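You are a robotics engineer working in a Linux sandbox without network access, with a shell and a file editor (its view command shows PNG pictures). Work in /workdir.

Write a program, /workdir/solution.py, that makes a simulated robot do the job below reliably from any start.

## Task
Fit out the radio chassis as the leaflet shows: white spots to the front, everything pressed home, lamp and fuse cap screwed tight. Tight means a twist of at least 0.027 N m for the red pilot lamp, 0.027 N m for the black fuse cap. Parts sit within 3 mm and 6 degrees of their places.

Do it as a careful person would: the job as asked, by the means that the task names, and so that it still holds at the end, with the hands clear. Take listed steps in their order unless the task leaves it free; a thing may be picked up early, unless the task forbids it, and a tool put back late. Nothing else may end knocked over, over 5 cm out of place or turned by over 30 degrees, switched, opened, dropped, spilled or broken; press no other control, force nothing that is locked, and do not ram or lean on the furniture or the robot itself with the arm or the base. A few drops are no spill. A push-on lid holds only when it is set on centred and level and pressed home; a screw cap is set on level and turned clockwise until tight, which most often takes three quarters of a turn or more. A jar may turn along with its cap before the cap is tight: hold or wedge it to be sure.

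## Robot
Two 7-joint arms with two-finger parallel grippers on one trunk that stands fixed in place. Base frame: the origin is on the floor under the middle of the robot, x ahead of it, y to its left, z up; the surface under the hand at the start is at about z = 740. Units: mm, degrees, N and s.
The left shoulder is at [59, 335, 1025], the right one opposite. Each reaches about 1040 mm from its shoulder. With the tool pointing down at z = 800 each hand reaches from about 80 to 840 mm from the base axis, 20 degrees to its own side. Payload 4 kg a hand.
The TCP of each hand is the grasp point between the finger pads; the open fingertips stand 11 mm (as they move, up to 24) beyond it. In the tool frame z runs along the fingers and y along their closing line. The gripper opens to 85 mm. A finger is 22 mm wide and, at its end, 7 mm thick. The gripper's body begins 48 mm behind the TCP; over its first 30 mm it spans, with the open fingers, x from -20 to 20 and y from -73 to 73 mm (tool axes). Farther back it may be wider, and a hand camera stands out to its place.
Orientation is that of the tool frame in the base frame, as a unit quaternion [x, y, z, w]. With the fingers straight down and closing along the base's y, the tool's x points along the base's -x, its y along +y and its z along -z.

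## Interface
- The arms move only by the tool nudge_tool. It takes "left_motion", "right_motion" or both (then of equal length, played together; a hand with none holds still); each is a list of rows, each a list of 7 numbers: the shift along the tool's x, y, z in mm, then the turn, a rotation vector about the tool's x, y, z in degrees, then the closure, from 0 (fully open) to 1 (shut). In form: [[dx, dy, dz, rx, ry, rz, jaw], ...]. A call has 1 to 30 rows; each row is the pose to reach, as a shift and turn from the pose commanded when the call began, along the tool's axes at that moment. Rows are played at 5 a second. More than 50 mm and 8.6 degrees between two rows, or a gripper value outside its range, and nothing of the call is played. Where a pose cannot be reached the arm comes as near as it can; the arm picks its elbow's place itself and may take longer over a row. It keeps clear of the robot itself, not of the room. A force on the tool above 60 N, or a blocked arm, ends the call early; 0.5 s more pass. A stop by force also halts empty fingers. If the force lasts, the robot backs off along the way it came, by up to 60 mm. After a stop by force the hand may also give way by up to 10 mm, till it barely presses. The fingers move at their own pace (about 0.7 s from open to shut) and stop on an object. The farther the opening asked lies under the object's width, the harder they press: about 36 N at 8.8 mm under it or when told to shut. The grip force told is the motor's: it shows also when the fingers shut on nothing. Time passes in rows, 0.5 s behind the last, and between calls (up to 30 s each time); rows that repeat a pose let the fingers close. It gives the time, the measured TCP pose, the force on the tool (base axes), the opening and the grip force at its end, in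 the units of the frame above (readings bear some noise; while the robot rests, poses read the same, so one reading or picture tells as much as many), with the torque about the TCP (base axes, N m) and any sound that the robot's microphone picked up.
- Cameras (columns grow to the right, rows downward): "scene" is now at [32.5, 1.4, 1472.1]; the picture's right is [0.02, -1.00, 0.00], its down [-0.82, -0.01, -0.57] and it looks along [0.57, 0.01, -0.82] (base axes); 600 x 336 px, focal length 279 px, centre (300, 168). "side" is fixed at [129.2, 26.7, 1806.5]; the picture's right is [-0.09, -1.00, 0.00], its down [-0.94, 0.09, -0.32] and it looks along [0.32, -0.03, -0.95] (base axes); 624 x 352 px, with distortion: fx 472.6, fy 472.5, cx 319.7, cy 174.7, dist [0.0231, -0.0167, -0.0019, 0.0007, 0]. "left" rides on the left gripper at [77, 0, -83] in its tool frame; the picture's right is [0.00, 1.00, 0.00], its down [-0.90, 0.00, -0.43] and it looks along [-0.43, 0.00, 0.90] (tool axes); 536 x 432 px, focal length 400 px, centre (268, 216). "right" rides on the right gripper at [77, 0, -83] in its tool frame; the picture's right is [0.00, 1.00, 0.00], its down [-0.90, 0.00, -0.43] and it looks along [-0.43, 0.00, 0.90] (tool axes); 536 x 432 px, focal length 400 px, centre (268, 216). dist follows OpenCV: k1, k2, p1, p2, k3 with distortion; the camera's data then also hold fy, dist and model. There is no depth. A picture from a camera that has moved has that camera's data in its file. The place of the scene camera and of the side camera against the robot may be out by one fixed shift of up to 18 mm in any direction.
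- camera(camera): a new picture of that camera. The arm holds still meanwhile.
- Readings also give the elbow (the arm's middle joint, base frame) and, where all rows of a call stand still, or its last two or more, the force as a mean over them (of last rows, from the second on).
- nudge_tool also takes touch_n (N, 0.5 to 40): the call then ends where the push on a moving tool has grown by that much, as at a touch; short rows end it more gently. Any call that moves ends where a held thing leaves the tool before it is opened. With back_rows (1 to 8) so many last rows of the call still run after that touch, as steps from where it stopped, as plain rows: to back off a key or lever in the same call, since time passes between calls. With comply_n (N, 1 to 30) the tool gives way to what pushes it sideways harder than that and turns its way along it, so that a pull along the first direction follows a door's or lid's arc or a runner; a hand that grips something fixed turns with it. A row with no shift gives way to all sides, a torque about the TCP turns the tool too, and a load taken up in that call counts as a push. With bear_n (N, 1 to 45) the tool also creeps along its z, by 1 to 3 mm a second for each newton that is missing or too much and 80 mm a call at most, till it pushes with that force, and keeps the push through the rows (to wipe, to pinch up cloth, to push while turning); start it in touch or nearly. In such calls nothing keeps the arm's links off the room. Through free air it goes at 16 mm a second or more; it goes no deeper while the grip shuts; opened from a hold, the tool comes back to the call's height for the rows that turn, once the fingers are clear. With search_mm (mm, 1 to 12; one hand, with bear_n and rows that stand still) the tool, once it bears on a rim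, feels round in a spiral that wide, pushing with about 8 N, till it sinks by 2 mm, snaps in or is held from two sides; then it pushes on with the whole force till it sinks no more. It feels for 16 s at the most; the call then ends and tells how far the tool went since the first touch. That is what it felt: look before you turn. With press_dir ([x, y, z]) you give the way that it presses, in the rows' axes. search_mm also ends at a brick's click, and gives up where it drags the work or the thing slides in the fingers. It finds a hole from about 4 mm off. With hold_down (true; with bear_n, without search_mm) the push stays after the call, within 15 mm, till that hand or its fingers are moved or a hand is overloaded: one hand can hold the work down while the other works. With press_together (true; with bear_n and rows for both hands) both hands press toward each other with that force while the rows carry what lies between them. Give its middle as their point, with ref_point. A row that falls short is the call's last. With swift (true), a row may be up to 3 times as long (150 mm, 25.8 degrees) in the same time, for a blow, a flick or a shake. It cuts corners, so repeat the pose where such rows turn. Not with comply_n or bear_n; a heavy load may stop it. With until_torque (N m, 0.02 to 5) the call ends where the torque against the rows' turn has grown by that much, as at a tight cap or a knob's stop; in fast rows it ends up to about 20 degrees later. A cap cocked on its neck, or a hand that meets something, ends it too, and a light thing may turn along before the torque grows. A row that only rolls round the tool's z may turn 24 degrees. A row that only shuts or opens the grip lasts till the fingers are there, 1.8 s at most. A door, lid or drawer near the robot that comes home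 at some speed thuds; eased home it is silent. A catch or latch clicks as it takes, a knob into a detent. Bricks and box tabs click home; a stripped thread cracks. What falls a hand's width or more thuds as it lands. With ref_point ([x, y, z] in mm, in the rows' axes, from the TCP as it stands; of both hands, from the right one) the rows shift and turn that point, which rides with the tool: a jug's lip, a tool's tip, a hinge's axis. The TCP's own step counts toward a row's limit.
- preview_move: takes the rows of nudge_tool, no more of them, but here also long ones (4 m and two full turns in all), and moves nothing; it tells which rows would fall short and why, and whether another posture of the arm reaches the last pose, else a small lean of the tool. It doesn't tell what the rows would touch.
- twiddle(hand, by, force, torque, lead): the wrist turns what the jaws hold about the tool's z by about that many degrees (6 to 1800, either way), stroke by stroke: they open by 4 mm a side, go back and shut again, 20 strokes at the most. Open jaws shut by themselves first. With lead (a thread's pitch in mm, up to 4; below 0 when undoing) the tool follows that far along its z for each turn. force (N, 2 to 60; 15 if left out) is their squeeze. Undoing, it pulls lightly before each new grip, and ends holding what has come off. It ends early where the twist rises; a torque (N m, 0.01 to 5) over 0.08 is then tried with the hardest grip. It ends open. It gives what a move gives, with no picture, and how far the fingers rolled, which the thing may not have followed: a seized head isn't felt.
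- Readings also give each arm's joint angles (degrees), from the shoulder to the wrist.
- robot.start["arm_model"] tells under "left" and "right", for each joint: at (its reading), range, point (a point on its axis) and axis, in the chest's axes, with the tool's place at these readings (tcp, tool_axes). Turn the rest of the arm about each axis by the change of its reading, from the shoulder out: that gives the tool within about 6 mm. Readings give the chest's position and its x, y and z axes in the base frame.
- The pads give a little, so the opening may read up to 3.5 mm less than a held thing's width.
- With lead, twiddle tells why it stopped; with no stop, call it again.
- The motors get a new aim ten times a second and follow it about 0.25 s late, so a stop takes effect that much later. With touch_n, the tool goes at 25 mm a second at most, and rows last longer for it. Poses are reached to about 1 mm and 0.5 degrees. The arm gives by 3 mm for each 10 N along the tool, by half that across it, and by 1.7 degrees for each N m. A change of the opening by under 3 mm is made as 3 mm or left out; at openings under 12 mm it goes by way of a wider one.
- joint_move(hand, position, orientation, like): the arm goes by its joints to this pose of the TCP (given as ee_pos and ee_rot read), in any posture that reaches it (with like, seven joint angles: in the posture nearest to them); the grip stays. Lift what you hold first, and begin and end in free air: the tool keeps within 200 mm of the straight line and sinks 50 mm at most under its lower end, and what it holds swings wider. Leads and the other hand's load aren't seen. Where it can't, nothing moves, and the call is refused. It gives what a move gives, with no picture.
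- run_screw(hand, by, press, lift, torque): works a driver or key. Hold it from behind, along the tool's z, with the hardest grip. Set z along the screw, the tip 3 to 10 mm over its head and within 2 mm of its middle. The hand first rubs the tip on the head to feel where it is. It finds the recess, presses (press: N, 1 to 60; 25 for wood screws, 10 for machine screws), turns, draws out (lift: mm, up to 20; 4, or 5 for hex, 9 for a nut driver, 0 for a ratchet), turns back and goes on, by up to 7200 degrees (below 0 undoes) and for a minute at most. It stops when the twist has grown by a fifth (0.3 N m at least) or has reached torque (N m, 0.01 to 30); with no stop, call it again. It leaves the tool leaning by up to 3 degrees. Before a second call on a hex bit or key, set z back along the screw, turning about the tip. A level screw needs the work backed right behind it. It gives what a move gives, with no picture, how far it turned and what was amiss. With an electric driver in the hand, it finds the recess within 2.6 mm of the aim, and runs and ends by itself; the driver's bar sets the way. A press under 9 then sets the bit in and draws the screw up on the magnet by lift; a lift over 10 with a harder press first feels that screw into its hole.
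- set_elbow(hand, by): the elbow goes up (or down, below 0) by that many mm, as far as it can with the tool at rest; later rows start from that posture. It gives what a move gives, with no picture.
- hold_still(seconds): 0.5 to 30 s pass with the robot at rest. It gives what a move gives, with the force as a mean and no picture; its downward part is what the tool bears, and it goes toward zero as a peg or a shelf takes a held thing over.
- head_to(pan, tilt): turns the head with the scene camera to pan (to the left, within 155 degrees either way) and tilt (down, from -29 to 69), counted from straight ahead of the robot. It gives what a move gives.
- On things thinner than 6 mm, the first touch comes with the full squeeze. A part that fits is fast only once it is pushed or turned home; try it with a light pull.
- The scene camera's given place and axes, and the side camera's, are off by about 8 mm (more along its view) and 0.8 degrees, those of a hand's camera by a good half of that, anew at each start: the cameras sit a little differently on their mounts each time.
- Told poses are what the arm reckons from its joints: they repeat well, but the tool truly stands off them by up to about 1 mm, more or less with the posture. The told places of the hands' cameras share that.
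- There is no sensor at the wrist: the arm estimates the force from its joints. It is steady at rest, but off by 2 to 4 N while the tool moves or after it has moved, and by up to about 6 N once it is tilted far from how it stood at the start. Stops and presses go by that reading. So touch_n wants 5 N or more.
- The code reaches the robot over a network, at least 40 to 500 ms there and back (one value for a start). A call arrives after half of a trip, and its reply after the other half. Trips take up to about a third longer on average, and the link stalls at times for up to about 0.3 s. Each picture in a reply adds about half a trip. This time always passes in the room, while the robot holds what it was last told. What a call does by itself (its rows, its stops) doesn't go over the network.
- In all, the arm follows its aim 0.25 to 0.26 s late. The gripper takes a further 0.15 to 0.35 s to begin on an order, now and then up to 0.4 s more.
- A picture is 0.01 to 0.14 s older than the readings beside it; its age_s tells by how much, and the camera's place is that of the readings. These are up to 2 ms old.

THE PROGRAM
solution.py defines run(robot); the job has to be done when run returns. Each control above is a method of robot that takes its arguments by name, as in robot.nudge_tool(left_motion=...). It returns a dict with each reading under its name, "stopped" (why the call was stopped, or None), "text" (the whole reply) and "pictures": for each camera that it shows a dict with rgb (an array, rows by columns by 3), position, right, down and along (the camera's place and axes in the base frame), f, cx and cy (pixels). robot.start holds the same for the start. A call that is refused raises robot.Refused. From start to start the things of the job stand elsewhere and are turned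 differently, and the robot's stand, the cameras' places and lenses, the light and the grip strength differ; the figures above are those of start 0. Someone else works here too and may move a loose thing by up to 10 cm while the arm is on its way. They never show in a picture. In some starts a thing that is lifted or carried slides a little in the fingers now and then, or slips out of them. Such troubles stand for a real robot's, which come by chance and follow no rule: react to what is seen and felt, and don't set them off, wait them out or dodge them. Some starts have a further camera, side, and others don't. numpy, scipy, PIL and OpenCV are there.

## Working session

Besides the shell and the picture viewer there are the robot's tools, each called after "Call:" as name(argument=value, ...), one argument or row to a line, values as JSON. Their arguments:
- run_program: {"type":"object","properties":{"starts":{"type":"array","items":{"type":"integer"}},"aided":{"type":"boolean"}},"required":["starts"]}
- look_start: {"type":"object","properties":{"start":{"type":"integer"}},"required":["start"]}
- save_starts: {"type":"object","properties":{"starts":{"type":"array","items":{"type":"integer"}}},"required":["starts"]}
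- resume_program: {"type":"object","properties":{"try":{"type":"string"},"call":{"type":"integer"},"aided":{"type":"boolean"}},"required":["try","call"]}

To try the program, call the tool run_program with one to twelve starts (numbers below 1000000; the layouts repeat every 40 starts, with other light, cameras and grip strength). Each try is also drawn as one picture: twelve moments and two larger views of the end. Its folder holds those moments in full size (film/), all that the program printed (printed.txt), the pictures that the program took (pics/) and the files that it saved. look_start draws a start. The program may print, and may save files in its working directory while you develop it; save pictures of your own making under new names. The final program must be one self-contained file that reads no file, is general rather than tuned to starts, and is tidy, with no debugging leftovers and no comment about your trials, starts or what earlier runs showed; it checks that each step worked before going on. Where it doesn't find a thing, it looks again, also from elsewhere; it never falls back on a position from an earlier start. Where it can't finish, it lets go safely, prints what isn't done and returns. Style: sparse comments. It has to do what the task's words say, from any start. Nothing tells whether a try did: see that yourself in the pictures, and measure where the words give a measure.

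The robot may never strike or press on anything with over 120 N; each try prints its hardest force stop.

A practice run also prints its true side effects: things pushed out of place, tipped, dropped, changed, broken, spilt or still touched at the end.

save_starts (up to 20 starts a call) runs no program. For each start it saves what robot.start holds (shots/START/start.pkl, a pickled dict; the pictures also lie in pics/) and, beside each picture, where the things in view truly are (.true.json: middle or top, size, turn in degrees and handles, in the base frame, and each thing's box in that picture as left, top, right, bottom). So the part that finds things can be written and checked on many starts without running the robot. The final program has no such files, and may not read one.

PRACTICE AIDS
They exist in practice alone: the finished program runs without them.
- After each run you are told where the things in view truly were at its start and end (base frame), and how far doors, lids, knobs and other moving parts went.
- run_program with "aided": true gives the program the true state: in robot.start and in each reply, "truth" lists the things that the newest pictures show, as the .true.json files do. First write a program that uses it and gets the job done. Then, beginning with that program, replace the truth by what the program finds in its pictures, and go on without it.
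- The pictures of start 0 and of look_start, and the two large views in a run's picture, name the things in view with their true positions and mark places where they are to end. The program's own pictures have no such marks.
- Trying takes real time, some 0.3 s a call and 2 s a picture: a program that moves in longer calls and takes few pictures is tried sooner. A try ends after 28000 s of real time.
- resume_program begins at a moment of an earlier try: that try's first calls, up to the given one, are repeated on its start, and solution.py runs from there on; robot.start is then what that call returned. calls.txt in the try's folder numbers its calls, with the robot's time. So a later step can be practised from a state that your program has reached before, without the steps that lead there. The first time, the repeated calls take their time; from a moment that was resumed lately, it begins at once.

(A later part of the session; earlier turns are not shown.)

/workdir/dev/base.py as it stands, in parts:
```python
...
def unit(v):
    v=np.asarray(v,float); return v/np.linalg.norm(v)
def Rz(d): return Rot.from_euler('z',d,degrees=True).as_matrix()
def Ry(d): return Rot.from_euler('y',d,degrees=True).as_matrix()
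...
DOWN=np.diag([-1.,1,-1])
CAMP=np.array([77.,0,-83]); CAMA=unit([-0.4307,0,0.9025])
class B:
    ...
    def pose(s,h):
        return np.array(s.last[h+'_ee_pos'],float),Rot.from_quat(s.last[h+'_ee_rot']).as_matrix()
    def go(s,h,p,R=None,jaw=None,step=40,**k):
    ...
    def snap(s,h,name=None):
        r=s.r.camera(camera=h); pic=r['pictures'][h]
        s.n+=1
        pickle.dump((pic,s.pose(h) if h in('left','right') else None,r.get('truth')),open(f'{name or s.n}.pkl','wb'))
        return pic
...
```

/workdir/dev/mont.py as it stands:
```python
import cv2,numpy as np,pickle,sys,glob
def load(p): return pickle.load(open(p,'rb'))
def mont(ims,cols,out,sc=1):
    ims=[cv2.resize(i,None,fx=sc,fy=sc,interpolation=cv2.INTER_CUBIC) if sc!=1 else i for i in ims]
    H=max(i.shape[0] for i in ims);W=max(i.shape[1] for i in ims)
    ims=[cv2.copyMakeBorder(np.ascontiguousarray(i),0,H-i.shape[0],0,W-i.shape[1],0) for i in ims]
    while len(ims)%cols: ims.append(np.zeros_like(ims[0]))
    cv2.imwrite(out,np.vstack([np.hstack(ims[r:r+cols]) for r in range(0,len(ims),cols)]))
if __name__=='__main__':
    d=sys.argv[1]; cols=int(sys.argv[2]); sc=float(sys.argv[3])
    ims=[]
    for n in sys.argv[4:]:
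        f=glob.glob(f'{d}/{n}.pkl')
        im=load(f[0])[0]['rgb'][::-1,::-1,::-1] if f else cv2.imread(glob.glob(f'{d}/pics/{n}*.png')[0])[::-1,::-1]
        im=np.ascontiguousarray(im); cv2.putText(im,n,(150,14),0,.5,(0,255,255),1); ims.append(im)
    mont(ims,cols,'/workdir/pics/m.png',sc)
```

View /workdir/pics/m1.png

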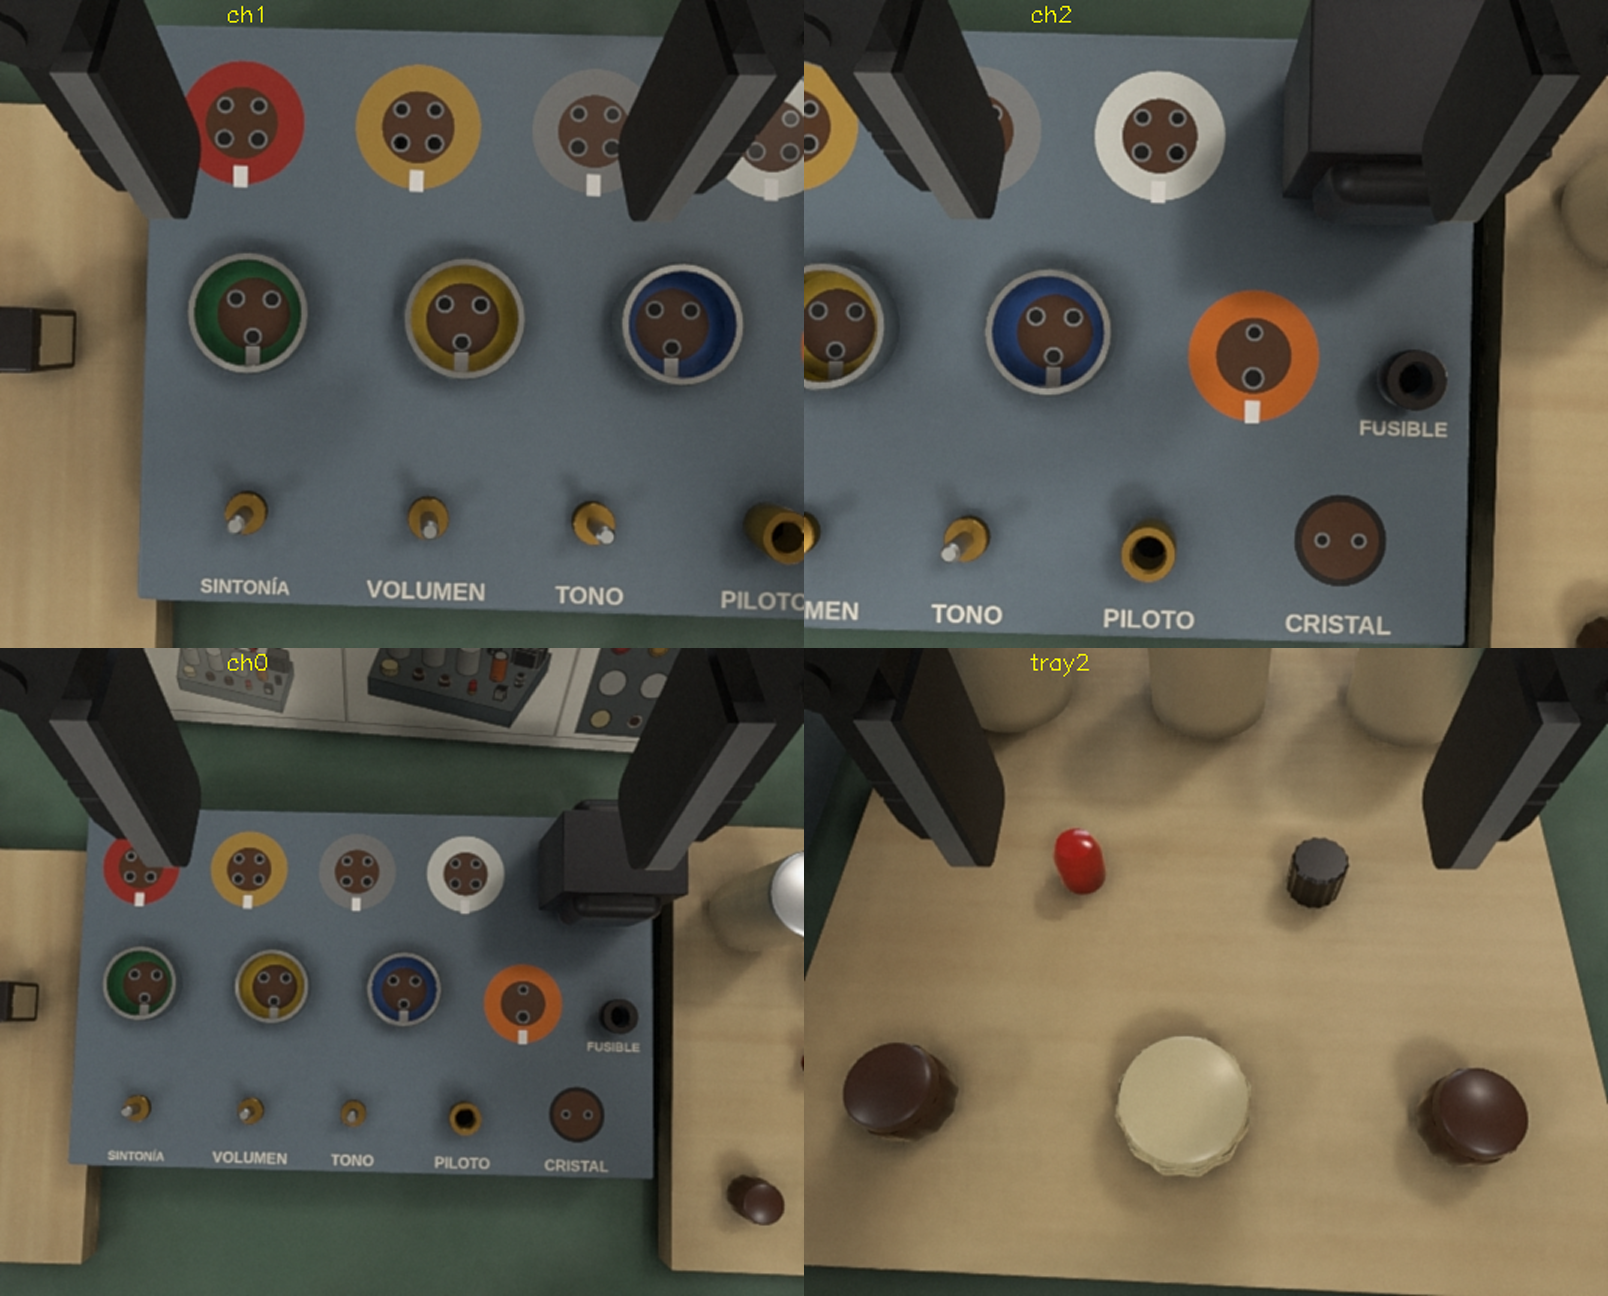

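View /workdir/pics/m.png

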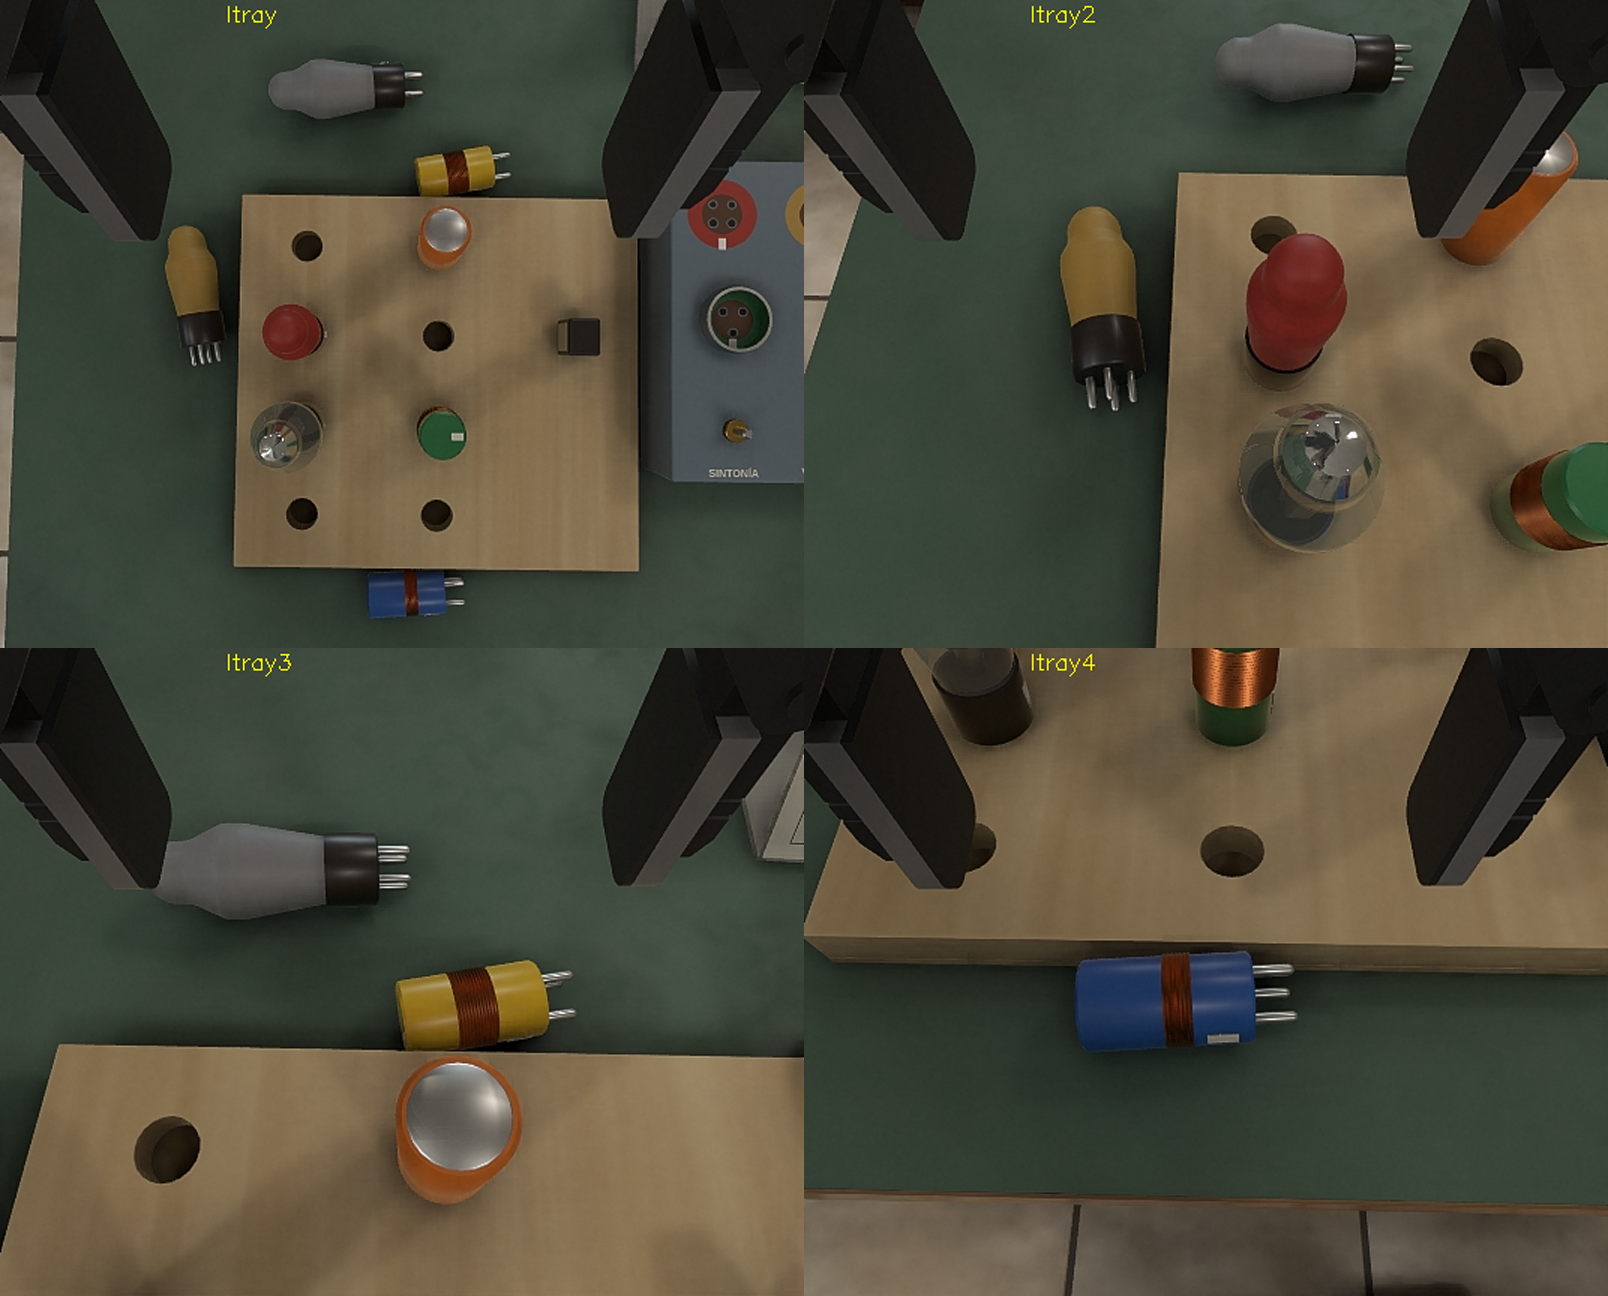

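```bash
cd /workdir
python3 - <<'E'
import pickle,numpy as np
from scipy.spatial.transform import Rotation as Rot
for s in range(0,40,2):
    d=pickle.load(open(f'shots/{s}/start.pkl','rb'))
    o=[]
    for h in('left','right'):
        p=d['pictures'][h];R=Rot.from_quat(d[h+'_ee_rot']).as_matrix()
        o.append((p['rgb'].shape[:2],p['f'],p['cx'],p['cy'],p.get('dist'),np.round(R.T@(p['position']-d[h+'_ee_pos']),0).tolist(),np.round(R.T@p['along'],2).tolist()))
    sc=d['pictures']['scene']
    print(s,*o[0],o[1][1],o[1][4],'scene',sc['f'],sc.get('dist'),np.round(sc['position']),d['head pan, tilt'])
E
```

```text
0 (432, 536) 399.5 268.0 216.0 None [75.0, 0.0, -82.0] [-0.43, 0.0, 0.9] 399.5 None scene 278.7 None [3.200e+01 1.000e+00 1.472e+03] [0.9, 55.0]
2 (432, 536) 399.5 268.0 216.0 None [75.0, -0.0, -82.0] [-0.43, -0.0, 0.9] 399.5 None scene 235.4 None [  30.   15. 1471.] [10.0, 55.9]
4 (432, 536) 399.5 268.0 216.0 None [76.0, 0.0, -83.0] [-0.43, 0.0, 0.9] 399.5 None scene 203.0 None [  30.   -3. 1470.] [-2.0, 56.4]
6 (432, 536) 399.5 268.0 216.0 None [76.0, 0.0, -82.0] [-0.43, 0.0, 0.9] 399.5 None scene 208.1 None [  38.    4. 1478.] [2.1, 51.2]
8 (432, 536) 399.5 268.0 216.0 None [75.0, 0.0, -82.0] [-0.43, -0.0, 0.9] 399.5 None scene 269.8 None [  33.   -4. 1473.] [-2.6, 54.3]
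10 (432, 536) 399.5 268.0 216.0 None [76.0, 1.0, -82.0] [-0.43, 0.0, 0.9] 399.5 None scene 272.9 None [  34.   -7. 1475.] [-4.4, 53.4]
12 (432, 536) 399.5 268.0 216.0 None [76.0, 0.0, -82.0] [-0.43, -0.0, 0.9] 399.5 None scene 237.8 None [  40.   -6. 1481.] [-3.4, 49.5]
14 (432, 536) 399.5 268.0 216.0 None [75.0, 0.0, -82.0] [-0.43, -0.0, 0.9] 399.5 None scene 237.0 None [  41.   -2. 1482.] [-1.4, 48.6]
16 (432, 536) 399.5 268.0 216.0 None [75.0, 0.0, -82.0] [-0.43, -0.0, 0.9] 399.5 None scene 227.2 None [  32.   13. 1473.] [8.3, 54.5]
18 (432, 536) 399.5 268.0 216.0 None [76.0, 0.0, -82.0] [-0.43, -0.0, 0.9] 399.5 None scene 254.1 None [  24.  -21. 1466.] [-14.8, 59.1]
20 (432, 536) 399.5 268.0 216.0 None [76.0, 0.0, -82.0] [-0.43, 0.0, 0.9] 399.5 None scene 235.2 None [  16.   -6. 1458.] [-4.4, 65.3]
22 (432, 536) 399.5 268.0 216.0 None [75.0, 0.0, -82.0] [-0.43, -0.0, 0.9] 399.5 None scene 277.2 None [  37.   13. 1479.] [8.1, 50.8]
24 (432, 536) 399.5 268.0 216.0 None [73.0, 0.0, -77.0] [-0.43, 0.0, 0.9] 399.5 None scene 256.4 None [  38.   -4. 1478.] [-2.4, 51.1]
26 (432, 536) 399.5 268.0 216.0 None [76.0, 0.0, -82.0] [-0.43, 0.0, 0.9] 399.5 None scene 274.8 None [  32.    3. 1471.] [1.9, 55.5]
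28 (432, 536) 399.5 268.0 216.0 None [75.0, 0.0, -82.0] [-0.43, -0.0, 0.9] 399.5 None scene 206.3 None [  31.    6. 1470.] [3.6, 56.1]
30 (432, 536) 399.5 268.0 216.0 None [76.0, 0.0, -82.0] [-0.43, -0.0, 0.9] 399.5 None scene 215.7 None [  38.    2. 1479.] [1.3, 50.9]
32 (432, 536) 399.5 268.0 216.0 None [76.0, 0.0, -82.0] [-0.43, 0.0, 0.9] 399.5 None scene 215.1 None [  35.  -13. 1476.] [-8.3, 52.6]
34 (432, 536) 399.5 268.0 216.0 None [75.0, 0.0, -82.0] [-0.43, 0.0, 0.9] 399.5 None scene 221.3 None [2.700e+01 1.000e+00 1.466e+03] [0.8, 58.8]
36 (432, 536) 399.5 268.0 216.0 None [76.0, 1.0, -82.0] [-0.43, -0.0, 0.9] 399.5 None scene 234.0 None [  35.    8. 1476.] [5.0, 52.7]
38 (432, 536) 399.5 268.0 216.0 None [76.0, 0.0, -82.0] [-0.43, 0.0, 0.9] 399.5 None scene 247.0 None [  35.   -2. 1475.] [-1.1, 53.3]
```

```bash
cd /workdir; python3 - <<'E'
import pickle,numpy as np,cv2
def rect(pic,c,yaw,z,w=340,h=220,k=4):
    xs=(np.arange(w*k)+.5)/k-w/2; ys=h/2-(np.arange(h*k)+.5)/k
    X,Y=np.meshgrid(xs,ys); a=np.radians(yaw)
    P=np.stack([c[0]+X*np.cos(a)-Y*np.sin(a),c[1]+X*np.sin(a)+Y*np.cos(a),X*0+z],-1)-pic['position']
    d=P@pic['along'];u=P@pic['right']/d*pic['f']+pic['cx']-.5;v=P@pic['down']/d*pic['f']+pic['cy']-.5
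    return cv2.remap(pic['rgb'][...,::-1],u.astype('f4'),v.astype('f4'),cv2.INTER_CUBIC)
P=[pickle.load(open(f'runs/004_start0/ch{i}.pkl','rb'))[0] for i in range(3)]
for z in range(776,800,2):
    a,b=[rect(P[i],(526,-46),-91,z,k=1).astype(float) for i in(0,2)]
    m=(b.sum(2)>0); m[:75]=0; m[:,300:]=0
    print(z,np.corrcoef(a[m].ravel(),b[m].ravel())[0,1].round(3),end='; ')
E
```

```text
776 0.566; 778 0.595; 780 0.624; 782 0.65; 784 0.671; 786 0.694; 788 0.72; 790 0.753; 792 0.8; 794 0.841; 796 0.848; 798 0.84; 
```

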